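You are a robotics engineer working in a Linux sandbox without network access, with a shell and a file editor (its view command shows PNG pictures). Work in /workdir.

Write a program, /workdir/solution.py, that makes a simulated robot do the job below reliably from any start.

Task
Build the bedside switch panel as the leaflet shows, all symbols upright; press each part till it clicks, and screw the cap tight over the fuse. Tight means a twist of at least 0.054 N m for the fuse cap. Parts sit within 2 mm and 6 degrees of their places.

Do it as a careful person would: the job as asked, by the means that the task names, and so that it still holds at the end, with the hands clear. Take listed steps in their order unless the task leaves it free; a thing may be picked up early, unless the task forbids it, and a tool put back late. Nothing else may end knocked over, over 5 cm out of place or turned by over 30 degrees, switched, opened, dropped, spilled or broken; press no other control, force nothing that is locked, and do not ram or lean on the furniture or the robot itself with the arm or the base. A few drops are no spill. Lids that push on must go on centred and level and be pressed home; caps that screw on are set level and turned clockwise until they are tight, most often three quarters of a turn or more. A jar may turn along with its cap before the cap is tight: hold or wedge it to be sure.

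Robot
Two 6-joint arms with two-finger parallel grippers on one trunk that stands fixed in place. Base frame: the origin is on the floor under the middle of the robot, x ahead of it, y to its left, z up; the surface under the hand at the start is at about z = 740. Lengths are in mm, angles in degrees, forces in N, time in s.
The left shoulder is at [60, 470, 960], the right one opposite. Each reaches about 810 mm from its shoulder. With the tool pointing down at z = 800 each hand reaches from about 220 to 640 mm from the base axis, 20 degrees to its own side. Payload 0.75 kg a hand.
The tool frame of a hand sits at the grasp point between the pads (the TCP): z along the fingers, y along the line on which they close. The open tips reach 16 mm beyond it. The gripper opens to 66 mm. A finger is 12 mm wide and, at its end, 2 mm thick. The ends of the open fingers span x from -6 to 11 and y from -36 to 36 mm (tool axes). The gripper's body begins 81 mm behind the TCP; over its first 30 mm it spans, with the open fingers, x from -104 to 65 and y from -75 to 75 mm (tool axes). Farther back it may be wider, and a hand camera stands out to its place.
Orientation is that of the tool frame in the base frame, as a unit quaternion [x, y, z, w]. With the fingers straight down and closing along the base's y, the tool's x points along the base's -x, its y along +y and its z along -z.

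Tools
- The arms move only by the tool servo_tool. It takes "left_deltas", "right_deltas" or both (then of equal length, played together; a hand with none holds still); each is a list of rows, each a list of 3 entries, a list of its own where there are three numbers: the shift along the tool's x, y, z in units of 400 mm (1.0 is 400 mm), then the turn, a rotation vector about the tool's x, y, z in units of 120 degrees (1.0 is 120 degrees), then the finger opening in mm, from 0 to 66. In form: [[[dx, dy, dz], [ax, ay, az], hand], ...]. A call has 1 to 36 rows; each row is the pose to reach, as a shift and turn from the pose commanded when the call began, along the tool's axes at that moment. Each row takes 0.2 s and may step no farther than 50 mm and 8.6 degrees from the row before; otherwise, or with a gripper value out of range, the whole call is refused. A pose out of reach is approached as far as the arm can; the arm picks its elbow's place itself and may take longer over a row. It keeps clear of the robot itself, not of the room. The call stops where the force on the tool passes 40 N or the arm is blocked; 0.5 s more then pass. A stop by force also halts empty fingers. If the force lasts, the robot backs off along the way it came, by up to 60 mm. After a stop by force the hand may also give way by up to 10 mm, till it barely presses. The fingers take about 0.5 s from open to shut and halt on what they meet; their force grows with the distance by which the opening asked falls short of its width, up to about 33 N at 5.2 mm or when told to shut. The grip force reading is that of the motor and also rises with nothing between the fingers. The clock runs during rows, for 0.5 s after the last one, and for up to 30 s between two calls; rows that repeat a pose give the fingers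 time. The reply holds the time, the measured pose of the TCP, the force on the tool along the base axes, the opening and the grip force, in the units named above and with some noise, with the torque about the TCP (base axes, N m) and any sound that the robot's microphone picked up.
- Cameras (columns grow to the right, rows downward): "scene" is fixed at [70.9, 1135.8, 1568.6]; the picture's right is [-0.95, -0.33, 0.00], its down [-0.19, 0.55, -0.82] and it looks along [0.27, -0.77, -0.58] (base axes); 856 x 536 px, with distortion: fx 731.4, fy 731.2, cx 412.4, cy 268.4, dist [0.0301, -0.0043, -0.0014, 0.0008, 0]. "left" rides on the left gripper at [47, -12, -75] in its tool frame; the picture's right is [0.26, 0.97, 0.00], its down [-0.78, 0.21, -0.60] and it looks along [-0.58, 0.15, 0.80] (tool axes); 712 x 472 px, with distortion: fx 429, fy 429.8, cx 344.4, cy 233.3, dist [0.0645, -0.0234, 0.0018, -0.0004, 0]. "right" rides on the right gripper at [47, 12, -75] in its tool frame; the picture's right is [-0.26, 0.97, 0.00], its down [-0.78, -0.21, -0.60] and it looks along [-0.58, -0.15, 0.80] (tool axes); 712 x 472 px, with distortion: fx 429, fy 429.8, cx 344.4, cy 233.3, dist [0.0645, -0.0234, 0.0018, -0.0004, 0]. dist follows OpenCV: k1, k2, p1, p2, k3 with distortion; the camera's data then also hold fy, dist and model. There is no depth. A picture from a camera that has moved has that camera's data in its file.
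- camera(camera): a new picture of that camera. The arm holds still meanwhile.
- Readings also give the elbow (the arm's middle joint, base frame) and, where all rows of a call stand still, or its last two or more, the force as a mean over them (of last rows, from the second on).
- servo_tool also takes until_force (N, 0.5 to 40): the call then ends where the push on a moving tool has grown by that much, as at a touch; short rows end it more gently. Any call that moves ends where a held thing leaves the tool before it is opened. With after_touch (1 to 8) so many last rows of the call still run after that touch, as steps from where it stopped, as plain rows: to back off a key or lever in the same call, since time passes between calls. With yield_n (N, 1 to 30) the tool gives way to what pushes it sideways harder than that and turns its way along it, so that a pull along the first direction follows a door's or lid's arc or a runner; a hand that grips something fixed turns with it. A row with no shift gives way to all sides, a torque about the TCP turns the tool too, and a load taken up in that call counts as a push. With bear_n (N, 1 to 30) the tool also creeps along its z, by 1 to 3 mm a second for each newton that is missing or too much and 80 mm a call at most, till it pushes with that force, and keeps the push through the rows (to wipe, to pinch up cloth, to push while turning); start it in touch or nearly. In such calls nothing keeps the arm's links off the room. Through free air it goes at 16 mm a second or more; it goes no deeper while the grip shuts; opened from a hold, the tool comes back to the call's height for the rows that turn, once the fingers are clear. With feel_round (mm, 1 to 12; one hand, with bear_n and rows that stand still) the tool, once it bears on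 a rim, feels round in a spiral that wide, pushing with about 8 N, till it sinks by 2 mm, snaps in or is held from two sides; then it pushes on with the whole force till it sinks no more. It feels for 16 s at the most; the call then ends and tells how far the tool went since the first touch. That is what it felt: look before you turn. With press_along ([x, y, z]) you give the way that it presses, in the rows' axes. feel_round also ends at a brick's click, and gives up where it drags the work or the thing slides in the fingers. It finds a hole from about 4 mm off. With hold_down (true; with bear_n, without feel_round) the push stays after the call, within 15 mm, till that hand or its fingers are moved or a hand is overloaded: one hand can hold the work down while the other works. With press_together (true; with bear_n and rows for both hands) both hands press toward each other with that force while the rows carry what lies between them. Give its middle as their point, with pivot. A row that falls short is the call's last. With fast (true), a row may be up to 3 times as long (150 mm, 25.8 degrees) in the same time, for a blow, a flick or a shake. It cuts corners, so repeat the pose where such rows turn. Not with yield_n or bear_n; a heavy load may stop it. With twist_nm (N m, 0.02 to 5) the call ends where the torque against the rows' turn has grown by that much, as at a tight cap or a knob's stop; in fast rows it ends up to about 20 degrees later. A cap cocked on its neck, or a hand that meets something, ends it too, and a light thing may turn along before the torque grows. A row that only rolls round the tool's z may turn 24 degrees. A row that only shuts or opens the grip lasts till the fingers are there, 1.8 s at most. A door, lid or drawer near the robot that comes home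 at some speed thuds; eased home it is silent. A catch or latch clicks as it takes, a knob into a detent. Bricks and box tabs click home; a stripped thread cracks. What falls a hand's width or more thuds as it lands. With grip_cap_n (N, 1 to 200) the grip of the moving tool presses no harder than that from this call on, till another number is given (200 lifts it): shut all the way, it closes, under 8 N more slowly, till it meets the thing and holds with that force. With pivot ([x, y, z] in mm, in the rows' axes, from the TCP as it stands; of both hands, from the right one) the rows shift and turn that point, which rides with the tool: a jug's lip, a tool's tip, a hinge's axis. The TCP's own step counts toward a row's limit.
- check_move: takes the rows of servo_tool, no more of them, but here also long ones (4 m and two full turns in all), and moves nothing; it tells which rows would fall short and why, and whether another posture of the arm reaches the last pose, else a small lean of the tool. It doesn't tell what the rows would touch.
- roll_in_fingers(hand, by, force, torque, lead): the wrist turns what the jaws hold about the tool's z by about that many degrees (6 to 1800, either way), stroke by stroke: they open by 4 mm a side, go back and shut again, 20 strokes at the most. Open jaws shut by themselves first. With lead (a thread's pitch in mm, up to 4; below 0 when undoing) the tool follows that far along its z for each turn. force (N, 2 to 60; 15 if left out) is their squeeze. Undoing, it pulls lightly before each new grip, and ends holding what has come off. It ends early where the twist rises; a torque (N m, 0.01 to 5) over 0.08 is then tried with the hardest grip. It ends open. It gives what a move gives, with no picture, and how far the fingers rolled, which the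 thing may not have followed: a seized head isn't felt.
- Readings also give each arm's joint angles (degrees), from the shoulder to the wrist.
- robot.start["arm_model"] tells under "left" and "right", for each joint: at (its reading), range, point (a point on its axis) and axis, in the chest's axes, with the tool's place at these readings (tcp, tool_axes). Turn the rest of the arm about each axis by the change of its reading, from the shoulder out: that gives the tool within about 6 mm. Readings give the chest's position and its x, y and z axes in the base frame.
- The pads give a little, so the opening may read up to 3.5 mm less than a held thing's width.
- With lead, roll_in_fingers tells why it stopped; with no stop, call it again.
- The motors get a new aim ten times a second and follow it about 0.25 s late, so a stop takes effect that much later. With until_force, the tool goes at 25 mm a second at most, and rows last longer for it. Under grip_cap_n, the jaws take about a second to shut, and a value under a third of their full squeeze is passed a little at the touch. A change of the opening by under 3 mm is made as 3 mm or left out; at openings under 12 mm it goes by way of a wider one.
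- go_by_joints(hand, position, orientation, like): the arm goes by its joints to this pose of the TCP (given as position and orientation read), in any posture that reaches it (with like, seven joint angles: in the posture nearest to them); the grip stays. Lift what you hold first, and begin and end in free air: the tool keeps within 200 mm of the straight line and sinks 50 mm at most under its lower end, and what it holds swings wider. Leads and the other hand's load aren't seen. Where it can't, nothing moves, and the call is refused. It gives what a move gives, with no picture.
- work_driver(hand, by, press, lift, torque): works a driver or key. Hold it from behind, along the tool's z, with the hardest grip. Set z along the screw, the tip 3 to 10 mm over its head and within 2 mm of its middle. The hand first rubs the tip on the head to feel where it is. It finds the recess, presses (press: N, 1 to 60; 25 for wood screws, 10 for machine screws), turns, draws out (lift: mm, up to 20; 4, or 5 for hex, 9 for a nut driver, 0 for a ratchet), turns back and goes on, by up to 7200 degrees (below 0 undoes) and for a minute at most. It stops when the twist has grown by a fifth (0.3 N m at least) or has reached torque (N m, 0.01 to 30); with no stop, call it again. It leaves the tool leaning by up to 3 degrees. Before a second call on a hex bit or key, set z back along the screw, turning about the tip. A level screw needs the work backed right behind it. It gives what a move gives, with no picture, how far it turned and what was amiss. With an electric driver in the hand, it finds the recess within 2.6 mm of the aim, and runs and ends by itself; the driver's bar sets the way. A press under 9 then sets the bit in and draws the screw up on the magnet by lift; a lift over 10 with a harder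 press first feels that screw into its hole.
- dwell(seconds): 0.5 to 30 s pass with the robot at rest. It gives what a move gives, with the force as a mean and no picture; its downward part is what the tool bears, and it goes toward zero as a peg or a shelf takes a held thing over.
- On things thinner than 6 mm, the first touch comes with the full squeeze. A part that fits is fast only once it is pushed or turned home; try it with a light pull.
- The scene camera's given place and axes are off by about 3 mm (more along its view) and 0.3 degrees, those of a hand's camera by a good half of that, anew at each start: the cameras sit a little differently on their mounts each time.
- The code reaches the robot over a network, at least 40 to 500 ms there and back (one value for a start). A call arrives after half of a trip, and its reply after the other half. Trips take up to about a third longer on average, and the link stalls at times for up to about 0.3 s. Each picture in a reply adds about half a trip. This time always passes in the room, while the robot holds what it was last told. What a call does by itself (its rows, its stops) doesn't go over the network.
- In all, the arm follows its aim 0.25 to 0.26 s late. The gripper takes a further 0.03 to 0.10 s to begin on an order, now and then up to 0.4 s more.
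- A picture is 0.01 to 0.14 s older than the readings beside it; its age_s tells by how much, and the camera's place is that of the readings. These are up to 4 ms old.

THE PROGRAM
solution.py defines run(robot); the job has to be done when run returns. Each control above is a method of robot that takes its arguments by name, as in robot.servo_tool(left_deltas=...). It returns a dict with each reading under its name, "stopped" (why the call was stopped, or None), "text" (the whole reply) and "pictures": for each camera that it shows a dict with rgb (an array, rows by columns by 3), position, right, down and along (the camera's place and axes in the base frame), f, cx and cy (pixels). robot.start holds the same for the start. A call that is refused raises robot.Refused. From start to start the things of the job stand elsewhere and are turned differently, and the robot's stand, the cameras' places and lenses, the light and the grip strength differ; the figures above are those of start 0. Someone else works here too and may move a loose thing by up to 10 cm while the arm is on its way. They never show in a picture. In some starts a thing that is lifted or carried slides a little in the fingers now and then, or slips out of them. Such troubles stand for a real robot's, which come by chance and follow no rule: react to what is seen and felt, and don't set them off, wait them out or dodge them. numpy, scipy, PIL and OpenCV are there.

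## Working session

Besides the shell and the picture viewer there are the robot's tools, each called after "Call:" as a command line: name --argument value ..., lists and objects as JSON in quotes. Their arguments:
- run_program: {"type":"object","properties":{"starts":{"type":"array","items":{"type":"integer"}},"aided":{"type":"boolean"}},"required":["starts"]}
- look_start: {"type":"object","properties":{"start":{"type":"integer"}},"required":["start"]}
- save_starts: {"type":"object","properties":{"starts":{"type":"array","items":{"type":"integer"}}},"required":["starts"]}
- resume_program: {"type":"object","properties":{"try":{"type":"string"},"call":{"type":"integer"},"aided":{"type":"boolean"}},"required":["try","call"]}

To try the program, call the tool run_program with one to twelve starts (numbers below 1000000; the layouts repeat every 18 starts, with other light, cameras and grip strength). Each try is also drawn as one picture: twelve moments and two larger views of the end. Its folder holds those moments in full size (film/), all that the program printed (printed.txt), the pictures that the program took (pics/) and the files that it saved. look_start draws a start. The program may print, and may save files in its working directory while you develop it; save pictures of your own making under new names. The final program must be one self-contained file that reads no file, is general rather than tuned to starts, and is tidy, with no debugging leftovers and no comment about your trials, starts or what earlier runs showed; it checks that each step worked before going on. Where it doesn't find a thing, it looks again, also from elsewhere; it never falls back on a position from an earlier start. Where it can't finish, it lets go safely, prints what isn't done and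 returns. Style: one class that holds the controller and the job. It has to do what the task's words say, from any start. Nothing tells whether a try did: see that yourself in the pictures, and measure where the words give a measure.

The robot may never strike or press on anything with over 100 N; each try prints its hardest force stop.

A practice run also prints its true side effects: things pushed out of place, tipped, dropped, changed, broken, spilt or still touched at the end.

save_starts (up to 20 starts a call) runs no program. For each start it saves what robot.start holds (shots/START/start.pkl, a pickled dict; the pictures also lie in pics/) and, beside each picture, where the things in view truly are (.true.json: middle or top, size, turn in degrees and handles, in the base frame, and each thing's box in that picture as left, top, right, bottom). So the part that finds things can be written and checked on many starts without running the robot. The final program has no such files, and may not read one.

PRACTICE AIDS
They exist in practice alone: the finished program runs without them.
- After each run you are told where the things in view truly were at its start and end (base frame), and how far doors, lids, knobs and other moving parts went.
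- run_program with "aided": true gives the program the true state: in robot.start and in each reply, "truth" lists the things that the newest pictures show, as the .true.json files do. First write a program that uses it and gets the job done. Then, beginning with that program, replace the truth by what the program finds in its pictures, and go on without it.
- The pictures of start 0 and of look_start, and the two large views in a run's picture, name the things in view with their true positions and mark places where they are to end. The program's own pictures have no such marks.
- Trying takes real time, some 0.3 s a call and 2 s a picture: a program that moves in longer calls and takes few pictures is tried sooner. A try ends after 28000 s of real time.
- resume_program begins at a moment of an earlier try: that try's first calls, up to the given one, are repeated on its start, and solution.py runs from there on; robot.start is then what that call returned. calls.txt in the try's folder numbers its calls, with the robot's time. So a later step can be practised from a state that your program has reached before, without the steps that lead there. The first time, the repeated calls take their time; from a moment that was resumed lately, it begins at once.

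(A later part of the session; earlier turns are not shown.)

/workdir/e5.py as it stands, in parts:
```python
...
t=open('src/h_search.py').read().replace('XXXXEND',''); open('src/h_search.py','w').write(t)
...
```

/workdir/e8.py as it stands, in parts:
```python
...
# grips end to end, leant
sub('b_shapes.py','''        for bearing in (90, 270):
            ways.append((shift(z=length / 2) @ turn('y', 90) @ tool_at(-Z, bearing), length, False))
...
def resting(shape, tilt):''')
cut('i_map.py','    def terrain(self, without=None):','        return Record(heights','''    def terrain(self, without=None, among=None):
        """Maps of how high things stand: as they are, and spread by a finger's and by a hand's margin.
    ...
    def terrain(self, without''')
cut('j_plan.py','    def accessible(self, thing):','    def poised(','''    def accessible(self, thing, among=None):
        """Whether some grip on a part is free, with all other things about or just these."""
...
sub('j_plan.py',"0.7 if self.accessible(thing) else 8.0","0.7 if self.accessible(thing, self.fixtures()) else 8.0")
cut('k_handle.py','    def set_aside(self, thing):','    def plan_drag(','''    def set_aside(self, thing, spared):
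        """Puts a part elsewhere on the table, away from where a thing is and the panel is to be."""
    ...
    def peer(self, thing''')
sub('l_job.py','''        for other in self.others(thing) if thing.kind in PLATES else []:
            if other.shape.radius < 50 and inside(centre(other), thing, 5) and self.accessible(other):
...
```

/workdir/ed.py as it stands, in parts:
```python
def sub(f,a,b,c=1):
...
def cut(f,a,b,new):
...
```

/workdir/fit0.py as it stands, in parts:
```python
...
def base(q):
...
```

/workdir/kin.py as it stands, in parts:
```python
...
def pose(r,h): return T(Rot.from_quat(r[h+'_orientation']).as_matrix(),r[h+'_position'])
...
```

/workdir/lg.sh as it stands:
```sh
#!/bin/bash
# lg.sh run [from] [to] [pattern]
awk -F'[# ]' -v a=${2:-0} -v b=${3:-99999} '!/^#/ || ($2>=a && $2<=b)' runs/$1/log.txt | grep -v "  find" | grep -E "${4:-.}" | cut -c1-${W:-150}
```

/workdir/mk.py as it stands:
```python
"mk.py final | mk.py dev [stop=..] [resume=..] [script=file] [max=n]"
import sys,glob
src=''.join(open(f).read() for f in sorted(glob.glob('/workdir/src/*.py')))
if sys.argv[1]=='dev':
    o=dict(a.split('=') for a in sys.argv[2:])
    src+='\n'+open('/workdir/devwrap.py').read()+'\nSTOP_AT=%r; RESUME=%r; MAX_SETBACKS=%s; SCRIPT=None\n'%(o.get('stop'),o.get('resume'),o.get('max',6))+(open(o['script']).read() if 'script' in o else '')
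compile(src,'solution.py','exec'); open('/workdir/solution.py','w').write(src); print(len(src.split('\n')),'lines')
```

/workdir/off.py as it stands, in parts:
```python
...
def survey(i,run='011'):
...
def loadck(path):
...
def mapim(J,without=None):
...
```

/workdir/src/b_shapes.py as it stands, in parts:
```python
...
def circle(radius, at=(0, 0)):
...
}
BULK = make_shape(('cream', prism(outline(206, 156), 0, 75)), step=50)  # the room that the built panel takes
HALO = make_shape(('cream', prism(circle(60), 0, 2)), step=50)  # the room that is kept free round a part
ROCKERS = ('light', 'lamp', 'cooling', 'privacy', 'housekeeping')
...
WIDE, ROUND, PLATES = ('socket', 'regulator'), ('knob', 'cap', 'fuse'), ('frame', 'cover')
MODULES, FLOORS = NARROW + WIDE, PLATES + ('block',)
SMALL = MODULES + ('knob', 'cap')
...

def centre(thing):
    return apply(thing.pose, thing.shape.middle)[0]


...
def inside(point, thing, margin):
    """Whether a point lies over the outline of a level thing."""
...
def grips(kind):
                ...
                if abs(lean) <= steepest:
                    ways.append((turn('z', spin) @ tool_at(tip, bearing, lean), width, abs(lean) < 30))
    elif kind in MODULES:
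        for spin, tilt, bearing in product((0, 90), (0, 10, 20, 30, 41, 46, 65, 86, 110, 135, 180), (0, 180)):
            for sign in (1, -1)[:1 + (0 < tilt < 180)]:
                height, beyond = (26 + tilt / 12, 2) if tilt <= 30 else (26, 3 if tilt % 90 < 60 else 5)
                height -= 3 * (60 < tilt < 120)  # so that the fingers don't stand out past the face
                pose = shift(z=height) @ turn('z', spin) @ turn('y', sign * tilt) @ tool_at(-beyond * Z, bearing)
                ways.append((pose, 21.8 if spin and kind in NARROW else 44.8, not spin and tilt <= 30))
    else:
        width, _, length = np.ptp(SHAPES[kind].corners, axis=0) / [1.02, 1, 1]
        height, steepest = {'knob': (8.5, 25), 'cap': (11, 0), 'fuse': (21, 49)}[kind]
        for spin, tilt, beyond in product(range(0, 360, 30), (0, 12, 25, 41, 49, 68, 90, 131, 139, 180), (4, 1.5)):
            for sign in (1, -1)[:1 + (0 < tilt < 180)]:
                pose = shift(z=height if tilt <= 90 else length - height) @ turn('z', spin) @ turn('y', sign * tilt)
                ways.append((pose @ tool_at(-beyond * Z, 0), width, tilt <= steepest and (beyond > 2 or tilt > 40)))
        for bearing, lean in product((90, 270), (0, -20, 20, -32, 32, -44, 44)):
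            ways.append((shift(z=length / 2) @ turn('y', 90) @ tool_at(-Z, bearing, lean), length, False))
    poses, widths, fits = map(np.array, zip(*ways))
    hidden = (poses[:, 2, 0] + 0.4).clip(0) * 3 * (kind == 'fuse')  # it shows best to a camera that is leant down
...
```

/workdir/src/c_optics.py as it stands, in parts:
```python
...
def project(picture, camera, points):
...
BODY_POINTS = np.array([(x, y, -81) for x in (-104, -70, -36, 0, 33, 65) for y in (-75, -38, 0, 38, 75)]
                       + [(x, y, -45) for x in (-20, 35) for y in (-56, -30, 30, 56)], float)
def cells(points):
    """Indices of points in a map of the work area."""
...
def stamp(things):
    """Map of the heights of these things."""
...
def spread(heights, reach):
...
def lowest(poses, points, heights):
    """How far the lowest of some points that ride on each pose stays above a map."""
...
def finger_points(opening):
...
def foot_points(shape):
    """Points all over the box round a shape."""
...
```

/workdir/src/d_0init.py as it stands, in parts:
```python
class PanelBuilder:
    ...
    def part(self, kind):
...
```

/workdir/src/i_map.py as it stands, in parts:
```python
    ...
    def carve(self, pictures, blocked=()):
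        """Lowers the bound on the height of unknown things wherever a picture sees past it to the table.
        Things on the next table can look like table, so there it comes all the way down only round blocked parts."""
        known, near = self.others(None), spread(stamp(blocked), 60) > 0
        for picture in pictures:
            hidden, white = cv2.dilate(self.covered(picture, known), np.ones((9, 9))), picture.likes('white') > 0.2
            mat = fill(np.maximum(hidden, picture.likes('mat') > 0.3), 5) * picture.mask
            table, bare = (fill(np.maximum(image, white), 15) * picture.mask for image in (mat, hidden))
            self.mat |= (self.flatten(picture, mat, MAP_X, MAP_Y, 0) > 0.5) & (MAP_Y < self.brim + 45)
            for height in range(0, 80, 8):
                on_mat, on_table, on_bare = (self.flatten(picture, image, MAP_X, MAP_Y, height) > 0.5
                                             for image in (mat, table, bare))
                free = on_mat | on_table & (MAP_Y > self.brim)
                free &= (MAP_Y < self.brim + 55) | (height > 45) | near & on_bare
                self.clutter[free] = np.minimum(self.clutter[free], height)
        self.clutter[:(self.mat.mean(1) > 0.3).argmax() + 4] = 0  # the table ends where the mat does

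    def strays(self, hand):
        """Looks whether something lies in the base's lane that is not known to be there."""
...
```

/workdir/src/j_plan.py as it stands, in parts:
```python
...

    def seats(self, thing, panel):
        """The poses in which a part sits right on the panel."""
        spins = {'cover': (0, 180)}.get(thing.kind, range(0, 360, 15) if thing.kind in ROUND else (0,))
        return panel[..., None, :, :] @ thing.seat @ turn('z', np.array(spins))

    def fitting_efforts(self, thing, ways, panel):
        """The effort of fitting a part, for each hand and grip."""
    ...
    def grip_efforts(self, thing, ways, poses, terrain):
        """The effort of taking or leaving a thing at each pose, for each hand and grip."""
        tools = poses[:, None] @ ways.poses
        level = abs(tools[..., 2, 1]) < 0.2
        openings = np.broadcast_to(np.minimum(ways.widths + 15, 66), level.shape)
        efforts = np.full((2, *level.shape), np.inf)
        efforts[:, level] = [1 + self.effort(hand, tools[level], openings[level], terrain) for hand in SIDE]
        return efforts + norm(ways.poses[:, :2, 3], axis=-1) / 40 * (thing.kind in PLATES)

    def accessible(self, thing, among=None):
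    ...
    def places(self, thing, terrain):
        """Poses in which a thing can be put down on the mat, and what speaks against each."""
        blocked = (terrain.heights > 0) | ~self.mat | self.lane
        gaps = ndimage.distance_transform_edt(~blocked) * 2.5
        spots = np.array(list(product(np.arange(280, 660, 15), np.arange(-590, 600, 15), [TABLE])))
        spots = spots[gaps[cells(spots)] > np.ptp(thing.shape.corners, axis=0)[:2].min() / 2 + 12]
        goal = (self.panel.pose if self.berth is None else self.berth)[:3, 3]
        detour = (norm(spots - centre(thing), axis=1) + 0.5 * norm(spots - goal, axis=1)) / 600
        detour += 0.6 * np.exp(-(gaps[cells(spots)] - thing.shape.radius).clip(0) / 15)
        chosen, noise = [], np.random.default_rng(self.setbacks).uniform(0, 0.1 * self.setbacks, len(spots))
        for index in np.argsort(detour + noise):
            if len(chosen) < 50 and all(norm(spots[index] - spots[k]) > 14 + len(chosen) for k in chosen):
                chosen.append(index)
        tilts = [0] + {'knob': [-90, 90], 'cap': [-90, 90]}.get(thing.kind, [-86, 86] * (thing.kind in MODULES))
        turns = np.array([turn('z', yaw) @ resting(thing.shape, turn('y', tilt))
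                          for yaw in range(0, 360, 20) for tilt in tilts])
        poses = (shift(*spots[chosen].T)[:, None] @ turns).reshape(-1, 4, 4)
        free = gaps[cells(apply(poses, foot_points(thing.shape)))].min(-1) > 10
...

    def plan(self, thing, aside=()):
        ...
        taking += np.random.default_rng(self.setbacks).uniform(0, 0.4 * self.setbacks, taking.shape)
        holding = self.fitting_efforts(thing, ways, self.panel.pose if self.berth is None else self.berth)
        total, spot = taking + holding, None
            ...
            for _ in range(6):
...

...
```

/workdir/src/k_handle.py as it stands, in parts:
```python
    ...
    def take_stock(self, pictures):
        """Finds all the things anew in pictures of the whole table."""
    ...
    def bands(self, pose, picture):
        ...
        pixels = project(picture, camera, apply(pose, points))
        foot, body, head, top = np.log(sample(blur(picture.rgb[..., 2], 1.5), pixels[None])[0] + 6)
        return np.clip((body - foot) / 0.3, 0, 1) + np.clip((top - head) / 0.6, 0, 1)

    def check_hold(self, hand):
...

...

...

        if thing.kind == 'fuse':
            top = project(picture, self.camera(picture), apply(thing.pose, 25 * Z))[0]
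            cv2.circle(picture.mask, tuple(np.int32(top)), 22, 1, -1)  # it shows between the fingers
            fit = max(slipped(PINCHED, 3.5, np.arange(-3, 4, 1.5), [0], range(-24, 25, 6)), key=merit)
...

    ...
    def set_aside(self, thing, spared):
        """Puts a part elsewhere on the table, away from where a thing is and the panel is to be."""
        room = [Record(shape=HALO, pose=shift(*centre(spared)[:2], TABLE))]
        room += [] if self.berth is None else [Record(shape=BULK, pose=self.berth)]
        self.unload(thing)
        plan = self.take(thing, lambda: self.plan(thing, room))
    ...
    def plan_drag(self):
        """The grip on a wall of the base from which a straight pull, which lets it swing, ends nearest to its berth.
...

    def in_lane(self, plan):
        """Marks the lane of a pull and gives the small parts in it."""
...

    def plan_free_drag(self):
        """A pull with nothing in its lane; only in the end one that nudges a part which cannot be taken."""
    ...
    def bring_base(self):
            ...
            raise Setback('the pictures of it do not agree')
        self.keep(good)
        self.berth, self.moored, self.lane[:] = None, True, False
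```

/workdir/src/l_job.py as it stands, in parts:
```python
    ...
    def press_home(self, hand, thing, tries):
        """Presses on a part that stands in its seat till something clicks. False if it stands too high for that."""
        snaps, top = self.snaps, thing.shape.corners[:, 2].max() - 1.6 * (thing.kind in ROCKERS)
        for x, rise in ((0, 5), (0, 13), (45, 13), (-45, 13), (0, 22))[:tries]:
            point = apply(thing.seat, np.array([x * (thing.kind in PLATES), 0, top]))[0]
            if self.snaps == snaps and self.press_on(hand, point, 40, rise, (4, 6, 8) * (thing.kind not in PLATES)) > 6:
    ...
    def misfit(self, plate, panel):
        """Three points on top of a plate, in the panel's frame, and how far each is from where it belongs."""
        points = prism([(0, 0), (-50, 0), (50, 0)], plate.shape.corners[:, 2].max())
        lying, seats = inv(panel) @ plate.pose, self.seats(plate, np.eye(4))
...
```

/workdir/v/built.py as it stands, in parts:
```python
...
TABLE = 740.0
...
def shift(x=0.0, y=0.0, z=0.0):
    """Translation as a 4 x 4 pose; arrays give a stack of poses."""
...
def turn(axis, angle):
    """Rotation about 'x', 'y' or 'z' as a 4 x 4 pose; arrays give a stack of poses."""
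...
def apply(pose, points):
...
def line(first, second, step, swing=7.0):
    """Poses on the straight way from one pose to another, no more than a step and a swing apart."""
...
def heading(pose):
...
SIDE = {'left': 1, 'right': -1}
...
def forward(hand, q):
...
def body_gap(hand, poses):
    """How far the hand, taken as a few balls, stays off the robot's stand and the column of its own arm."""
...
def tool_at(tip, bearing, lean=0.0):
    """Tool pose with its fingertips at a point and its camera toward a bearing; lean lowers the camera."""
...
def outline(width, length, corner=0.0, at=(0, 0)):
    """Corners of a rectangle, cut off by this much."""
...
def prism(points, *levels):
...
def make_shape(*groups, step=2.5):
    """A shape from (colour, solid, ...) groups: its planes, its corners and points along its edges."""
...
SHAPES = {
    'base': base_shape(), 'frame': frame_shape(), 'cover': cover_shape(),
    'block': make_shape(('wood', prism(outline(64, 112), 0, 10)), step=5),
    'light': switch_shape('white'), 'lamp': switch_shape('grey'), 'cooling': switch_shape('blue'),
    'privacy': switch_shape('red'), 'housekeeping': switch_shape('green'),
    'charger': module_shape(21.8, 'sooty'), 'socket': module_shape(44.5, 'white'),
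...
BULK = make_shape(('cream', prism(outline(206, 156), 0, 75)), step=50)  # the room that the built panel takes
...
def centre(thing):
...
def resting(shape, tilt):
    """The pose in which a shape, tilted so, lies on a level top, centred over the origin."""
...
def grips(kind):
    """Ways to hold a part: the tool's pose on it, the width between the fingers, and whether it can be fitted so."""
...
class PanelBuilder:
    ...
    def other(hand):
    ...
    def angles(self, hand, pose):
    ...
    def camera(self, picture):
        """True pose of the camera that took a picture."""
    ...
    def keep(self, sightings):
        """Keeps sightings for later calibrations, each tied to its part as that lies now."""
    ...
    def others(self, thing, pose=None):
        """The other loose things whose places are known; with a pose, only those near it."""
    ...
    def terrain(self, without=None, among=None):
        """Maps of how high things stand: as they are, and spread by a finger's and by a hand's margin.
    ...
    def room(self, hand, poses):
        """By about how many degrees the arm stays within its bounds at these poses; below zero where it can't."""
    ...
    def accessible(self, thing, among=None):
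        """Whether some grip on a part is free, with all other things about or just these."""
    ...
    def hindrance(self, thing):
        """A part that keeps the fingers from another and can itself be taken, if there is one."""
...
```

Call:
run_program --starts '[29,36,37,38]' --aided true

```text
start 29: the program ran to its end; ended at 1066 s after 633 calls; force stops 0; side effects: none; picture: runs/072_start29/film.png
truly, at the start (base frame, mm): switch panel base middle [491.0, 46.0, 766.0], turned -179.0 degrees; fuse middle [390.0, -258.0, 756.0], turned -90.0 degrees; grid frame middle [593.0, 298.0, 745.0], turned -88.0 degrees; light switch middle [363.0, 410.0, 751.0], turned -63.0 degrees; light switch middle [292.0, -164.0, 751.0], turned 110.0 degrees; lamp switch middle [349.0, 181.0, 751.0], turned 20.0 degrees; cooling switch middle [351.0, -87.0, 751.0], turned -23.0 degrees; fan regulator middle [401.0, -158.0, 761.0], turned 7.0 degrees; socket module middle [342.0, 341.0, 755.0], turned -6.0 degrees; charger module middle [421.0, 217.0, 751.0], turned 120.0 degrees; privacy switch middle [346.0, 259.0, 751.0], turned -37.0 degrees; housekeeping switch middle [418.0, 304.0, 751.0], turned -148.0 degrees; fuse holder middle [300.0, 75.0, 751.0], turned 119.0 degrees; fuse cap middle [340.0, 7.0, 749.0], turned 150.0 degrees; cover plate middle [548.0, -187.0, 745.0], turned 80.0 degrees; regulator knob middle [298.0, -378.0, 747.0], turned 118.0 degrees
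truly, at the end (base frame, mm): switch panel base middle [439.0, 48.0, 766.0], turned -179.0 degrees; grid frame middle [439.0, 48.0, 793.0], turned -179.0 degrees; light switch middle [496.0, 14.0, 795.0], turned -179.0 degrees; light switch middle [473.0, 14.0, 795.0], turned -178.0 degrees; lamp switch middle [451.0, 13.0, 795.0], turned -178.0 degrees; cooling switch middle [428.0, 12.0, 795.0], turned -179.0 degrees; fan regulator middle [395.0, 12.0, 798.0], turned -179.0 degrees; socket module middle [483.0, 84.0, 793.0], turned -179.0 degrees; charger module middle [449.0, 83.0, 793.0], turned -179.0 degrees; privacy switch middle [427.0, 82.0, 795.0], turned -179.0 degrees; housekeeping switch middle [404.0, 82.0, 795.0], turned -179.0 degrees; fuse holder middle [300.0, 75.0, 751.0], turned 119.0 degrees; fuse cap middle [289.0, 6.0, 749.0], turned 147.0 degrees; cover plate middle [548.0, -187.0, 745.0], turned 80.0 degrees; vane middle [327.0, -532.0, 778.0], turned -90.0 degrees; vane middle [327.0, -488.0, 778.0], turned -90.0 degrees
socket it slipped out of the fingers
holder there is no way to take it
holder there is no way to take it
holder there is no way to take it
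holder there is no way to take it
holder there is no way to take it
holder there is no way to take it
holder there is no way to take it
Not fitted: holder, cover, fuse, cap, knob

start 36: the program ran to its end; ended at 1451 s after 923 calls; force stops 2, the hardest at 41 N; side effects: none; picture: runs/072_start36/film.png
truly, at the start (base frame, mm): switch panel base middle [566.0, 102.0, 766.0], turned -100.0 degrees; fuse middle [440.0, -208.0, 756.0], turned -90.0 degrees; grid frame middle [620.0, 347.0, 745.0], turned 82.0 degrees; light switch middle [448.0, 296.0, 751.0], turned 116.0 degrees; light switch middle [478.0, -90.0, 751.0], turned -23.0 degrees; lamp switch middle [363.0, 426.0, 751.0], turned -50.0 degrees; cooling switch middle [443.0, 369.0, 751.0], turned -157.0 degrees; fan regulator middle [380.0, -105.0, 761.0], turned -169.0 degrees; socket module middle [401.0, 129.0, 755.0], turned -27.0 degrees; charger module middle [412.0, -307.0, 751.0], turned 31.0 degrees; privacy switch middle [437.0, 455.0, 751.0], turned 90.0 degrees; housekeeping switch middle [373.0, 18.0, 751.0], turned 93.0 degrees; fuse holder middle [321.0, 174.0, 751.0], turned -169.0 degrees; cover plate middle [613.0, -189.0, 745.0], turned 89.0 degrees; regulator knob middle [486.0, -315.0, 747.0], turned 172.0 degrees; fuse block middle [396.0, -208.0, 745.0], turned -90.0 degrees
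truly, at the end (base frame, mm): switch panel base middle [376.0, 60.0, 766.0], turned -95.0 degrees; fuse middle [336.0, 7.0, 811.0], turned -60.0 degrees; grid frame middle [376.0, 60.0, 793.0], turned -95.0 degrees; light switch middle [416.0, 113.0, 795.0], turned -95.0 degrees; light switch middle [414.0, 90.0, 795.0], turned -95.0 degrees; lamp switch middle [412.0, 68.0, 795.0], turned -95.0 degrees; cooling switch middle [410.0, 45.0, 795.0], turned -95.0 degrees; fan regulator middle [407.0, 12.0, 798.0], turned -95.0 degrees; socket module middle [345.0, 108.0, 793.0], turned -95.0 degrees; charger module middle [342.0, 74.0, 793.0], turned -95.0 degrees; privacy switch middle [340.0, 52.0, 795.0], turned -95.0 degrees; housekeeping switch middle [338.0, 30.0, 795.0], turned -95.0 degrees; fuse holder middle [336.0, 7.0, 795.0], turned -95.0 degrees; fuse cap middle [336.0, 7.0, 818.0], turned 30.0 degrees; cover plate middle [376.0, 60.0, 799.0], turned 85.0 degrees; regulator knob middle [407.0, 12.0, 816.0], turned -102.0 degrees
The panel is built.

start 37: the program ran to its end; ended at 1350 s after 906 calls; force stops 0; side effects: none; picture: runs/072_start37/film.png
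truly, at the start (base frame, mm): switch panel base middle [579.0, 184.0, 766.0], turned -92.0 degrees; fuse middle [436.0, -114.0, 756.0], turned -91.0 degrees; grid frame middle [552.0, 446.0, 745.0], turned 72.0 degrees; light switch middle [340.0, 308.0, 751.0], turned -19.0 degrees; light switch middle [341.0, 145.0, 751.0], turned 3.0 degrees; lamp switch middle [365.0, 75.0, 751.0], turned -13.0 degrees; cooling switch middle [420.0, 178.0, 751.0], turned -90.0 degrees; fan regulator middle [414.0, -5.0, 761.0], turned 136.0 degrees; socket module middle [388.0, 539.0, 755.0], turned -173.0 degrees; charger module middle [377.0, -260.0, 751.0], turned -30.0 degrees; privacy switch middle [401.0, 409.0, 751.0], turned 75.0 degrees; housekeeping switch middle [446.0, 112.0, 751.0], turned -65.0 degrees; fuse holder middle [321.0, 400.0, 751.0], turned -36.0 degrees; fuse cap middle [354.0, 238.0, 749.0], turned 88.0 degrees; cover plate middle [559.0, -66.0, 745.0], turned -92.0 degrees; regulator knob middle [307.0, 80.0, 747.0], turned 173.0 degrees
truly, at the end (base frame, mm): switch panel base middle [375.0, 134.0, 766.0], turned -89.0 degrees; grid frame middle [375.0, 134.0, 793.0], turned -89.0 degrees; light switch middle [410.0, 168.0, 795.0], turned -89.0 degrees; lamp switch middle [410.0, 146.0, 795.0], turned -89.0 degrees; cooling switch middle [410.0, 123.0, 795.0], turned -89.0 degrees; fan regulator middle [411.0, 90.0, 798.0], turned -89.0 degrees; socket module middle [339.0, 178.0, 793.0], turned -89.0 degrees; charger module middle [340.0, 144.0, 793.0], turned -89.0 degrees; privacy switch middle [340.0, 122.0, 795.0], turned -89.0 degrees; housekeeping switch middle [341.0, 99.0, 795.0], turned -89.0 degrees; fuse holder middle [341.0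, 77.0, 795.0], turned -89.0 degrees; fuse cap middle [341.0, 77.0, 818.0], turned 26.0 degrees; cover plate middle [375.0, 134.0, 799.0], turned -89.0 degrees; regulator knob middle [411.0, 90.0, 816.0], turned -90.0 degrees; vane middle [377.0, -382.0, 778.0], turned -90.0 degrees; link bar middle [366.0, -650.0, 763.0], turned -90.0 degrees
The panel is built.

start 38: the program ran to its end; ended at 1285 s after 825 calls; force stops 1, the hardest at 40 N; side effects: none; picture: runs/072_start38/film.png
truly, at the start (base frame, mm): switch panel base middle [586.0, -38.0, 766.0], turned -93.0 degrees; fuse middle [405.0, -319.0, 756.0], turned -83.0 degrees; grid frame middle [580.0, 207.0, 745.0], turned -110.0 degrees; light switch middle [317.0, 277.0, 751.0], turned 125.0 degrees; light switch middle [349.0, -431.0, 751.0], turned -140.0 degrees; lamp switch middle [381.0, 259.0, 751.0], turned 1.0 degrees; cooling switch middle [421.0, 80.0, 757.0], turned -112.0 degrees; fan regulator middle [351.0, 19.0, 761.0], turned 155.0 degrees; socket module middle [416.0, 147.0, 755.0], turned -96.0 degrees; charger module middle [433.0, -1.0, 751.0], turned 174.0 degrees; privacy switch middle [354.0, -59.0, 751.0], turned 57.0 degrees; housekeeping switch middle [368.0, -144.0, 751.0], turned 37.0 degrees; fuse holder middle [338.0, 158.0, 751.0], turned -76.0 degrees; fuse cap middle [584.0, -492.0, 749.0], turned 145.0 degrees; cover plate middle [569.0, -288.0, 745.0], turned -80.0 degrees; regulator knob middle [435.0, -167.0, 747.0], turned 130.0 degrees
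truly, at the end (base frame, mm): switch panel base middle [363.0, 5.0, 766.0], turned -90.0 degrees; fuse middle [328.0, -52.0, 811.0], turned -78.0 degrees; grid frame middle [363.0, 5.0, 793.0], turned -90.0 degrees; light switch middle [398.0, 38.0, 795.0], turned -90.0 degrees; light switch middle [399.0, 61.0, 795.0], turned -90.0 degrees; lamp switch middle [398.0, 16.0, 795.0], turned -90.0 degrees; cooling switch middle [398.0, -7.0, 795.0], turned -90.0 degrees; fan regulator middle [398.0, -40.0, 798.0], turned -90.0 degrees; socket module middle [329.0, 50.0, 793.0], turned -90.0 degrees; charger module middle [328.0, 16.0, 793.0], turned -90.0 degrees; privacy switch middle [328.0, -7.0, 795.0], turned -90.0 degrees; housekeeping switch middle [328.0, -29.0, 795.0], turned -90.0 degrees; fuse holder middle [328.0, -52.0, 795.0], turned -90.0 degrees; fuse cap middle [328.0, -52.0, 818.0], turned 76.0 degrees; cover plate middle [363.0, 5.0, 799.0], turned -90.0 degrees; regulator knob middle [398.0, -40.0, 816.0], turned 118.0 degrees
truly, parts that move: breakfast box left front ear turns from 90 (shut) to 0 (open) degrees: -0 at the start, -0 to -0 on the way, -0 at the end
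base the fingers missed it
The panel is built.
```

```bash
cd /workdir; python3 sm.py 072; grep FINAL runs/072*/log.txt; W=170 ./lg.sh 072_start29 560 640 | grep -v slide | head -24; ls runs/072_start29/ck_* | sort -t_ -k3 -n | tail -3
```

```text
072_start29:  surve@0 base@76+++ frame@154 inser@163(24) light@181++ inser@216(23) light@234+ inser@258(24) lamp@278+ inser@303(28) cooli@322 inser@332(25) regul@351 inser@358(32p) socke@387 inser@393[STOP@394][!it slipped out of the finger@394]+ inser@411(31p) charg@443++ inser@476(29) priva@495++ inser@531(19) house@548+ inser@568(24) holde@589[!there is no way to take it@589]+[!there is no way to take it@595]+[!there is no way to take it@601]+[!there is no way to take it@607]+[!there is no way to take it@613]+[!there is no way to take it@619]+[!there is no way to take it@625] end@633 end@633 ['real 1352 sim 1066']
072_start36:  surve@0 base@75++++ frame@165 inser@175(32p) light@210++ inser@243(18) light@257+ inser@277(21p) lamp@305++ inser@339(22p) cooli@364+ inser@387(26) regul@406 inser@412(20) socke@429 inser@436() charg@453++ inser@482(27p) priva@511+ inser@534(28) house@552+ inser@570(21p) holde@596+ inser@616(21) cover@631 inser@639(20p) fuse@666 inser@673 cap@688 inser@694(pop2) turn@701 press@865[STOP@878][STOP@886](31p) knob@898 inser@906(16) clear@919 end@923 end@923 ['real 1881 sim 1451']
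072_start37:  surve@0 base@74+++++++++ frame@237 inser@243(24) light@259+ inser@280(31p) light@306+ inser@328(24p) lamp@354 inser@361(27p) cooli@389+ inser@407(31p) regul@436 inser@443(19) socke@460 inser@467(27p) charg@500+ inser@520(25) priva@538+ inser@557(23) house@572 inser@578(17) holde@592++ inser@622(20) cover@638 inser@648(23p) fuse@697 inser@703 cap@716 inser@723 turn@732 knob@867 inser@874(29p) clear@901 end@906 end@906 ['real 1759 sim 1350']
072_start38:  surve@0 base@75+++[!the fingers missed it@123]+[gone regul@125]++ frame@199 inser@208(23) light@225+ inser@243(20p) light@269++ inser@301(28p) lamp@325+ inser@344(17) cooli@359 inser@365(26p) regul@393 inser@400(25) socke@417 inser@423(21) charg@440+ inser@459(27p) priva@487+ inser@504(24) house@522+ inser@540(25) holde@558+ inser@578(26) cover@594 inser@602(25p) fuse@627 inser@632 cap@645 inser@651[STOP@657] turn@657 knob@786 inser@791(26p) clear@821 end@825 end@825 ['real 1661 sim 1285']
runs/072_start36/log.txt:#921 FINAL []
runs/072_start37/log.txt:#904 FINAL []
runs/072_start38/log.txt:#823 FINAL []
#561 ==== take housekeeping real 1227 sim 940
#561   plan housekeeping left lean 20 q [15.0 27.0 113.0 34.0 40.0 71.0] -> None 0.0s
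#563   observe housekeeping True 0.66/129 [415.3 294.5 0.0] y79.8 t0.0 known moved 0.7 0.2 | true housekeeping d=[-9.7 3.5 -0.6] y79 t0 z740.0
#568 ==== insert housekeeping real 1233 sim 948
#571   hold housekeeping w 43.9 0.75/145 [1.4 -0.1 -2.2 1.2 -2.4 0.3] | true housekeeping d=[-9.3 3.5 -1.1] y-179 t3 z816.0
#571   aim 0.76/478 panel moved [0.6 -2.1 0.0 0.0 -0.1 -0.1]
#586     heard: snap
#589 ==== holder real 1268 sim 977
#589 !! SETBACK <run_path>.Setback: there is no way to take it
#595   observe holder True 0.85/433 [282.6 93.7 9.5] y119.4 t86.0  moved 0.6 0.1 | true holder d=[-8.6 3.1 -0.3] y119 t86 z739.0
#595   hindrance of holder None
#595 ==== take holder real 1279 sim 987
#595 !! SETBACK <run_path>.Setback: there is no way to take it
#601   observe holder True 0.82/465 [282.3 93.9 9.5] y119.5 t86.0  moved 0.3 0.0 | true holder d=[-8.9 3.2 -0.3] y119 t86 z739.0
#601   hindrance of holder None
#601 ==== take holder real 1291 sim 1000
#601 !! SETBACK <run_path>.Setback: there is no way to take it
#607   observe holder True 0.85/465 [282.5 93.7 9.5] y119.5 t86.0  moved 0.3 0.0 | true holder d=[-8.6 3.1 -0.3] y119 t86 z739.0
#607   hindrance of holder None
#607 ==== take holder real 1303 sim 1012
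#607 !! SETBACK <run_path>.Setback: there is no way to take it
#613   observe holder True 0.86/463 [282.6 93.7 9.5] y119.5 t86.0  moved 0.1 0.0 | true holder d=[-8.6 3.1 -0.3] y119 t86 z739.0
#613   hindrance of holder None
#613 ==== take holder real 1315 sim 1024
runs/072_start29/ck_619.pkl
runs/072_start29/ck_625.pkl
runs/072_start29/ck_633.pkl
```

```bash
cd /workdir; W=170 ./lg.sh 072_start29 76 156 'berth|drag|plan|calib' | head -20; cat > an38.py <<'E'
from off import *
J=loadck('072_start29/ck_625.pkl'); t=J.part('holder')
for g in (0,6,12):
    B=make_shape(('cream', prism(outline(206+2*g,156+2*g),0,75)),step=50)
    print(g,[bool(J.accessible(t,[Record(shape=B,pose=shift(dx)@J.panel.pose)])) for dx in (0,5,10,15,20,30)])
print('now',J.accessible(t))
for x in J.things:
    if x is not J.panel and x is not t and not x.fitted: x.pose=None
rng=np.random.default_rng(0)
for kind,tilt in (('holder',-86),('light',-86),('light',0),('socket',0),('socket',-86),('knob',0),('cap',0),('cap',-90),('fuse',-90)):
    t.kind=kind; t.shape=SHAPES[kind]; res=[]
    d=ndimage.distance_transform_edt(stamp([J.panel])==0)*2.5
    while len(res)<250:
        t.pose=shift(rng.uniform(270,600),rng.uniform(-130,220),TABLE)@turn('z',rng.uniform(0,360))@resting(t.shape,turn('y',tilt))
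        gap=d[cells(apply(t.pose,foot_points(t.shape)))].min()
        if 2<gap<50: res.append((gap,J.accessible(t)))
    r=np.array(res); print(kind,tilt,[round(float(r[(r[:,0]>a)&(r[:,0]<=a+10),1].mean()),2) for a in (0,10,20,30,40)])
E
python3 an38.py
```

```text
#76 berth [440.0 45.0 0.0] y-178.8 t0.0
#76   drag left [97.0 8.1 53.2] -> [440.0 45.1 0.0] y-178.7 t0.0
#76   plan lamp left lean 0 q [46.0 30.0 109.0 3.0 38.0 65.0] -> [466.3 175.0 9.5] y-120.0 t86.0 1.0s
#88   drag left [97.0 8.1 53.2] -> [440.0 45.1 0.0] y-178.7 t0.0
#88   plan cooling right lean 45 q [73.0 48.0 89.0 -54.0 61.0 130.0] -> [310.0 -95.0 0.0] y-80.0 t0.0 1.1s
#104   drag left [97.0 8.1 53.2] -> [440.0 45.1 0.0] y-178.7 t0.0
#104   plan cap left lean 0 q [59.0 50.0 67.0 3.0 60.0 75.0] -> [280.0 10.0 0.0] y160.0 t0.0 5.1s
#119   drag left [97.0 8.1 53.2] -> [440.0 45.1 0.0] y-178.7 t0.0
#123   drag left [97.0 8.1 53.2] -> [440.0 45.1 0.0] y-178.7 t0.0
#137 berth [440.0 30.0 0.0] y-178.1 t0.0
#154 calibrate 6 share 1.00 ['[435.2 45.0 0.0] y-178.1 t0.0']
#154   plan frame left lean 12 q [20.0 57.0 55.0 -8.0 70.0 -64.0] -> None 0.1s
0 [False, False, False, False, False, False]
6 [False, False, False, False, False, False]
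12 [False, False, False, False, False, False]
now False
holder -86 [0.4, 0.71, 0.63, 0.82, 0.81]
light -86 [0.55, 0.57, 0.75, 0.78, 0.79]
light 0 [0.86, 0.82, 0.88, 0.96, 1.0]
socket 0 [0.84, 0.92, 0.82, 0.97, 0.97]
socket -86 [0.68, 0.72, 0.61, 0.72, 0.95]
knob 0 [0.81, 0.87, 0.86, 0.76, 0.92]
cap 0 [0.78, 0.89, 0.9, 0.84, 0.83]
cap -90 [0.62, 0.69, 0.82, 0.76, 0.75]
fuse -90 [0.0, 0.03, 0.15, 0.36, 0.61]
```

```bash
cd /workdir; cat > an39.py <<'E'
from off import *
J=loadck('072_start29/ck_625.pkl'); t=J.part('holder'); w=grips('holder'); tools=t.pose@w.poses
T=J.terrain(t); T0=J.terrain(t,[])
lean=np.degrees(np.arccos(-tools[:,2,2]))
for k in np.nonzero((abs(tools[:,2,1])<.2)&(lean<50))[0]:
    p=tools[k:k+1]
    print(k,'lean %.0f'%lean[k],'cam',p[0,:3,0].round(1),[ (h,J.room(h,p).round()[0],body_gap(h,forward(h,J.angles(h,p))).round()[0],J.angles(h,p)[0].round().astype(int).tolist()) for h in SIDE],'body',lowest(p,BODY_POINTS,T.wide).round(),lowest(p,BODY_POINTS,T0.wide).round(),'fing',lowest(p,finger_points(60),T.heights).round())
cv2.imwrite('v/map.png',mapim(J))
for run in sorted(glob.glob('runs/0[5-7]*_start11'))+sorted(glob.glob('runs/0[5-7]*_start29')):
    L=[l for l in open(run+'/log.txt') if 'plan holder' in l or 'observe holder' in l]; print(run,[l[:110] for l in L[:2]])
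E
python3 an39.py
```

```text
14 lean 45 cam [-0.3  0.6  0.7] [('left', np.float64(-99.0), np.float64(nan), [59, -9223372036854775808, -9223372036854775808, -9223372036854775808, -9223372036854775808, -9223372036854775808]), ('right', np.float64(12.0), np.float64(71.0), [53, 54, 74, 59, 47, 74])] body [-67.] [4.] fing [-47.]
16 lean 45 cam [ 0.3 -0.6 -0.7] [('left', np.float64(-99.0), np.float64(nan), [59, -9223372036854775808, -9223372036854775808, -9223372036854775808, -9223372036854775808, -9223372036854775808]), ('right', np.float64(12.0), np.float64(71.0), [53, 54, 74, 59, 47, -106])] body [-47.] [28.] fing [-49.]
18 lean 40 cam [-0.4  0.7  0.6] [('left', np.float64(-10.0), np.float64(66.0), [59, 76, 25, 3, 116, -2]), ('right', np.float64(12.0), np.float64(69.0), [54, 54, 73, 51, 46, 81])] body [-55.] [16.] fing [-46.]
20 lean 40 cam [ 0.4 -0.7 -0.6] [('left', np.float64(-10.0), np.float64(66.0), [59, 76, 25, 3, 116, 178]), ('right', np.float64(12.0), np.float64(69.0), [54, 54, 73, 51, 46, -99])] body [-37.] [33.] fing [-48.]
22 lean 21 cam [-0.5  0.8  0.4] [('left', np.float64(14.0), np.float64(54.0), [59, 52, 67, 3, 79, -2]), ('right', np.float64(10.0), np.float64(57.0), [60, 56, 61, 21, 52, 110])] body [-12.] [56.] fing [-35.]
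24 lean 21 cam [ 0.5 -0.8 -0.4] [('left', np.float64(-8.0), np.float64(54.0), [59, 52, 67, 3, 79, 178]), ('right', np.float64(10.0), np.float64(57.0), [60, 56, 61, 21, 52, -70])] body [-17.] [51.] fing [-36.]
26 lean 0 cam [-0.5  0.9 -0. ] [('left', np.float64(20.0), np.float64(44.0), [59, 38, 92, 3, 47, -2]), ('right', np.float64(-0.0), np.float64(44.0), [67, 66, 36, -1, 76, 128])] body [9.] [67.] fing [-42.]
28 lean 0 cam [ 0.5 -0.9  0. ] [('left', np.float64(-8.0), np.float64(44.0), [59, 38, 92, 3, 47, 178]), ('right', np.float64(-0.0), np.float64(44.0), [67, 66, 36, -1, 76, -52])] body [9.] [67.] fing [-30.]
30 lean 24 cam [-0.5  0.8 -0.4] [('left', np.float64(-3.0), np.float64(32.0), [59, 29, 115, 7, 9, -7]), ('right', np.float64(-99.0), np.float64(nan), [73, -9223372036854775808, -9223372036854775808, -9223372036854775808, -9223372036854775808, -9223372036854775808])] body [15.] [50.] fing [-25.]
32 lean 24 cam [ 0.5 -0.8  0.4] [('left', np.float64(-3.0), np.float64(22.0), [59, 29, 115, 7, 9, 173]), ('right', np.float64(-99.0), np.float64(nan), [73, -9223372036854775808, -9223372036854775808, -9223372036854775808, -9223372036854775808, -9223372036854775808])] body [-2.] [55.] fing [-23.]
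34 lean 49 cam [-0.3  0.6 -0.8] [('left', np.float64(-45.0), np.float64(18.0), [58, 33, 130, 180, 29, -179]), ('right', np.float64(-99.0), np.float64(nan), [77, -9223372036854775808, -9223372036854775808, -9223372036854775808, -9223372036854775808, -9223372036854775808])] body [7.] [23.] fing [-11.]
36 lean 49 cam [ 0.3 -0.6  0.8] [('left', np.float64(-45.0), np.float64(6.0), [58, 33, 130, 180, 29, 1]), ('right', np.float64(-99.0), np.float64(nan), [77, -9223372036854775808, -9223372036854775808, -9223372036854775808, -9223372036854775808, -9223372036854775808])] body [-6.] [-6.] fing [-11.]
runs/055_start11 ['#88   observe holder True 0.81/447 [283.2 93.8 9.5] y119.4 t86.0  moved 0.5 0.1 | true holder d=[-8.0 3.2 -0.3', '#88   plan holder left lean 0 q [59.0 39.0 91.0 3.0 47.0 -3.0] -> [456.9 337.3 9.5] y-100.0 t86.0 0.9s\n']
runs/070_start29 []
runs/071_start29 []
runs/072_start29 ['#595   observe holder True 0.85/433 [282.6 93.7 9.5] y119.4 t86.0  moved 0.6 0.1 | true holder d=[-8.6 3.1 -0.', '#601   observe holder True 0.82/465 [282.3 93.9 9.5] y119.5 t86.0  moved 0.3 0.0 | true holder d=[-8.9 3.2 -0.']/workdir/an39.py:7: RuntimeWarning: invalid value encountered in cast
  print(k,'lean %.0f'%lean[k],'cam',p[0,:3,0].round(1),[ (h,J.room(h,p).round()[0],body_gap(h,forward(h,J.angles(h,p))).round()[0],J.angles(h,p)[0].round().astype(int).tolist()) for h in SIDE],'body',lowest(p,BODY_POINTS,T.wide).round(),lowest(p,BODY_POINTS,T0.wide).round(),'fing',lowest(p,finger_points(60),T.heights).round())
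```

View /workdir/v/map.png

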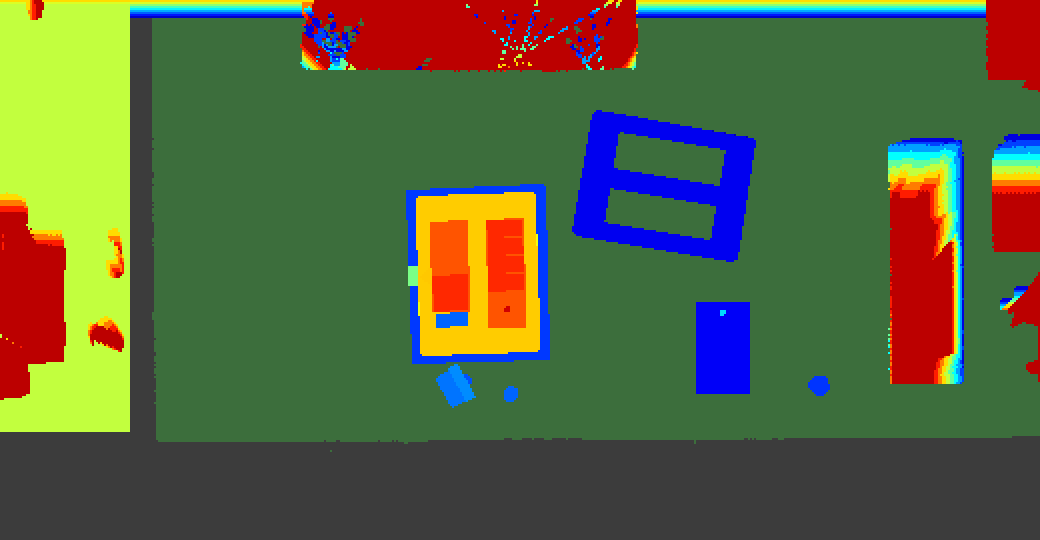

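```bash
cd /workdir; cat > an39.py <<'E'
from off import *
for ck in ('ck_76','ck_104','ck_119','ck_154'):
  try: J=loadck('072_start29/%s.pkl'%ck)
  except Exception as e: print(e); continue
  t=J.part('holder'); b=shift(440,45,TABLE)@turn('z',-178.8)
  print(ck,centre(t).round(),heading(t.pose).round(),t.pose[2,2].round(2),'acc',J.accessible(t),'bulk',J.accessible(t,[Record(shape=BULK,pose=b)]),'hind',getattr(J.hindrance(t),'kind',None),J.panel.pose[:2,3])
J=loadck('072_start29/ck_104.pkl'); cv2.imwrite('v/map.png',mapim(J))
t=J.part('holder'); w=grips('holder'); tools=t.pose@w.poses; T=J.terrain(t); lean=np.degrees(np.arccos(-tools[:,2,2]))
for k in np.nonzero((abs(tools[:,2,1])<.2)&(lean<50))[0]:
    p=tools[k:k+1]; print(k,'lean %.0f'%lean[k],[float(J.room(h,p).round()[0]) for h in SIDE],'body',lowest(p,BODY_POINTS,T.wide).round(),'fing',lowest(p,finger_points(60),T.heights).round())
E
python3 an39.py; ls runs/072_start29/ck_1*
```

```text
ck_76 [291.  79. 751.] 119.0 0.07 acc False bulk False hind None [482.42  49.85]
ck_104 [291.  79. 751.] 119.0 0.07 acc False bulk False hind None [482.42  49.85]
[Errno 2] No such file or directory: '/workdir/runs/072_start29/ck_119.pkl'
ck_154 [291.  79. 751.] 119.0 0.07 acc False bulk False hind None [435.2   45.04]
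14 lean 45 [-99.0, 12.0] body [-48.] fing [5.]
16 lean 45 [-99.0, 12.0] body [-24.] fing [4.]
18 lean 40 [-10.0, 12.0] body [-36.] fing [5.]
20 lean 40 [-10.0, 12.0] body [-19.] fing [4.]
22 lean 21 [14.0, 10.0] body [4.] fing [4.]
24 lean 21 [-8.0, 10.0] body [-1.] fing [4.]
26 lean 0 [20.0, -1.0] body [-13.] fing [6.]
28 lean 0 [-7.0, -1.0] body [23.] fing [6.]
30 lean 24 [-3.0, -99.0] body [-30.] fing [5.]
32 lean 24 [-3.0, -99.0] body [-24.] fing [6.]
34 lean 49 [-45.0, -99.0] body [-57.] fing [4.]
36 lean 49 [-45.0, -99.0] body [-46.] fing [5.]
runs/072_start29/ck_104.pkl
runs/072_start29/ck_123.pkl
runs/072_start29/ck_154.pkl
runs/072_start29/ck_163.pkl
runs/072_start29/ck_181.pkl
runs/072_start29/ck_197.pkl
```

View /workdir/v/map.png

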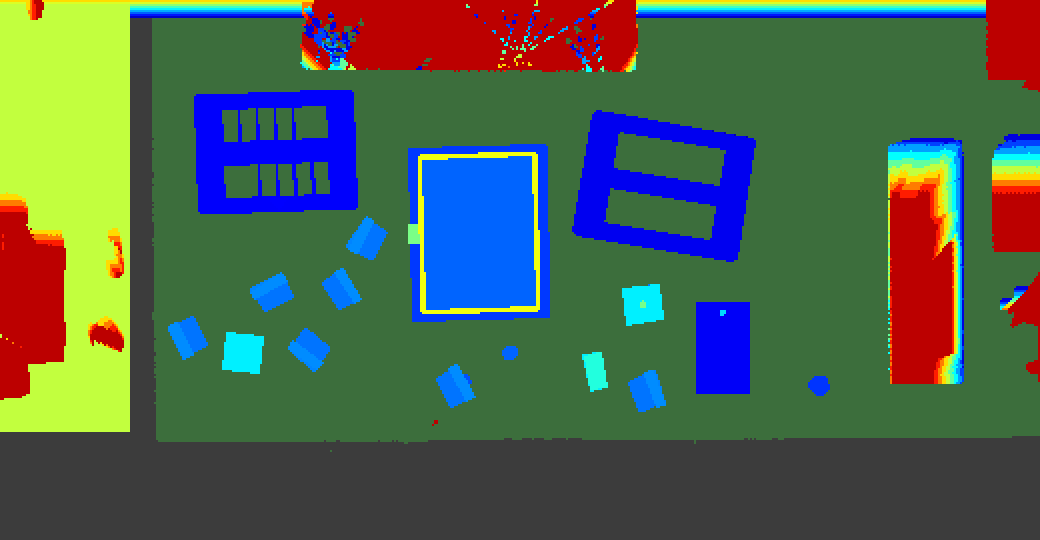

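```bash
cd /workdir; python3 - <<'E'
from ed import *
sub('i_map.py',"""+ 4] = 0  # the table ends where the mat does
""","""+ 4] = 0  # the table ends where the mat does
        self.clutter = ndimage.grey_opening(self.clutter, 5)  # a speck is no thing
""")
sub('b_shapes.py',"""not spin and tilt <= 30))
""","""not spin and tilt <= 30))
        for tilt, bearing, lean in product((90, -90), (90, 270), (0, -20, 20, -35, 35)):  # from face to foot
            ways.append((shift(z=top(kind) / 2) @ turn('y', tilt) @ tool_at(-3 * Z, bearing, lean), top(kind), False))
""")
sub('b_shapes.py',"def centre(thing):",'''def top(kind):
    """How high a kind of part is at its middle."""
    return SHAPES[kind].corners[:, 2].max() - 1.6 * (kind in ROCKERS)


def centre(thing):''')
sub('l_job.py',"""        snaps, top = self.snaps, thing.shape.corners[:, 2].max() - 1.6 * (thing.kind in ROCKERS)
""","""        snaps = self.snaps
""")
sub('l_job.py',"(thing.kind in PLATES), 0, top]))","(thing.kind in PLATES), 0, top(thing.kind)]))")
sub('l_job.py',"plate.shape.corners[:, 2].max())","top(plate.kind))")
sub('k_handle.py',"""        foot, body, head, top = np.log""","""        foot, body, head, end = np.log""")
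sub('k_handle.py',"np.clip((top - head)","np.clip((end - head)")
sub('k_handle.py',"""            top = project(picture, self.camera(picture), apply(thing.pose, 25 * Z))[0]
            cv2.circle(picture.mask, tuple(np.int32(top))""","""            end = project(picture, self.camera(picture), apply(thing.pose, 25 * Z))[0]
            cv2.circle(picture.mask, tuple(np.int32(end))""")
sub('j_plan.py',"""        return efforts + norm(ways.poses[:, :2, 3], axis=-1) / 40 * (thing.kind in PLATES)
""","""        off_centre, endwise = norm(ways.poses[:, :2, 3], axis=-1) / 40, abs(ways.poses[:, 2, 1]) > 0.9
        return efforts + off_centre * (thing.kind in PLATES) + 1.5 * endwise * (thing.kind in MODULES)
""")
cut('k_handle.py','    def in_lane','    def plan_free_drag','''    def hemmed_in(self):
        """The small parts that the panel, built up at its berth, would put out of reach."""
        bulk = [Record(shape=BULK, pose=self.berth)]
        return [thing for thing in self.others(None) if thing.kind in SMALL and inside(centre(thing), bulk[0], 130)
                and not self.accessible(thing, bulk)]

    def in_lane(self, plan):
        """Marks the lane of a pull and gives the small parts that the base would run into or hem in."""
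        poses = *plan.spot[::2], *line(plan.spot[-1], self.berth, 15, 5)
        lane = spread(stamp([Record(shape=self.panel.shape, pose=pose) for pose in poses]), 12) > 0
        self.lane |= lane
        return [thing for thing in self.others(None) if thing.kind in SMALL and lane[stamp([thing]) > 0].any()] \\
            + self.hemmed_in()

    def clear_lane(self):
        """Sets aside the small parts that are in the way of the base."""
        doubts = 2
        for _ in 2 * self.parts:
            plan = self.plan_drag()
            due = sorted(self.in_lane(plan), key=lambda thing: -abs(centre(thing)[1]))
            moves = [(thing, self.panel) for thing in due if self.accessible(thing)] \\
                or [(other, thing) for thing in due if self.setbacks < 6 and (other := self.hindrance(thing))]
            if moves:
                self.set_aside(*moves[0])
            elif doubts and self.strays(plan.hand):
                doubts -= 1
                self.take_stock(self.survey(plan.hand) + self.survey(self.other(plan.hand)))
            else:
                break

''')
sub('k_handle.py',"""        self.keep(good)
        self.berth, self.moored, self.lane[:] = None, True, False
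""","""        self.keep(good)
        self.berth, self.lane[:] = self.panel.pose, False
        for thing in self.hemmed_in():
            if self.setbacks < 8 and self.accessible(thing):
                self.set_aside(thing, self.panel)
        self.berth, self.moored = None, True
""")
sub('k_handle.py',"""        room = [Record(shape=HALO, pose=shift(*centre(spared)[:2], TABLE))]
        room += [] if self.berth is None else [Record(shape=BULK, pose=self.berth)]
""","""        room = [Record(shape=HALO, pose=shift(*centre(spared)[:2], TABLE)), Record(shape=BULK, pose=self.site())]
""")
sub('j_plan.py',"""    def seats(self""",'''    def site(self):
        """The pose at which the panel is built up."""
        return self.panel.pose if self.berth is None else self.berth

    def seats(self''')
sub('j_plan.py',"        goal = (self.panel.pose if self.berth is None else self.berth)[:3, 3]\n","")
sub('j_plan.py',"norm(spots - goal, axis=1)","norm(spots - self.site()[:3, 3], axis=1)")
sub('j_plan.py',"self.fitting_efforts(thing, ways, self.panel.pose if self.berth is None else self.berth)","self.fitting_efforts(thing, ways, self.site())")
sub('b_shapes.py',"prism(outline(206, 156), 0, 75)","prism(outline(212, 162), 0, 75)")
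E
grep -n "\btop\b" src/*.py | grep -v '"""' | cut -c1-150; awk 'length>120' src/*.py; python3 an38.py 2>&1 | tail -11; python3 - <<'E'
exec(open('/workdir/off.py').read())
J=loadck('072_start29/ck_104.pkl'); J.carve([]); print([t.kind for t in J.hemmed_in()],J.accessible(J.part('holder')))
J=loadck('072_start29/ck_625.pkl'); t=J.part('holder'); t0=time.time(); p=J.plan(t); print(p.hand,t.pose@p.grip,p.spot,p.width,time.time()-t0)
E
```

```text
src/b_shapes.py:137:def top(kind):
src/b_shapes.py:222:            ways.append((shift(z=top(kind) / 2) @ turn('y', tilt) @ tool_at(-3 * Z, bearing, lean), top(kind), False))
src/l_job.py:109:            point = apply(thing.seat, np.array([x * (thing.kind in PLATES), 0, top(thing.kind)]))[0]
src/l_job.py:116:        points = prism([(0, 0), (-50, 0), (50, 0)], top(plate.kind))
12 [False, False, False, False, False, False]
now True
holder -86 [0.71, 0.82, 0.72, 0.91, 0.94]
light -86 [0.84, 0.75, 0.78, 0.83, 0.94]
light 0 [0.86, 0.82, 0.88, 0.96, 1.0]
socket 0 [0.84, 0.92, 0.82, 0.97, 0.97]
socket -86 [0.79, 0.82, 0.67, 0.9, 0.97]
knob 0 [0.81, 0.87, 0.86, 0.76, 0.92]
cap 0 [0.78, 0.89, 0.9, 0.84, 0.83]
cap -90 [0.62, 0.69, 0.82, 0.76, 0.75]
fuse -90 [0.0, 0.03, 0.15, 0.36, 0.61]
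['holder', 'cap'] True
left [[ -0.87  -0.49   0.03 290.81]
 [ -0.49   0.87  -0.06  79.02]
 [  0.    -0.07  -1.   763.68]
 [  0.     0.     0.     1.  ]] [[  0.01   0.98  -0.17 418.12]
 [ -0.07   0.17   0.98 232.32]
 [  1.     0.     0.07 749.45]
 [  0.     0.     0.     1.  ]] 36.0 2.195868968963623
```

```bash
cd /workdir; python3 mk.py dev max=14
```

```text
2202 lines
```

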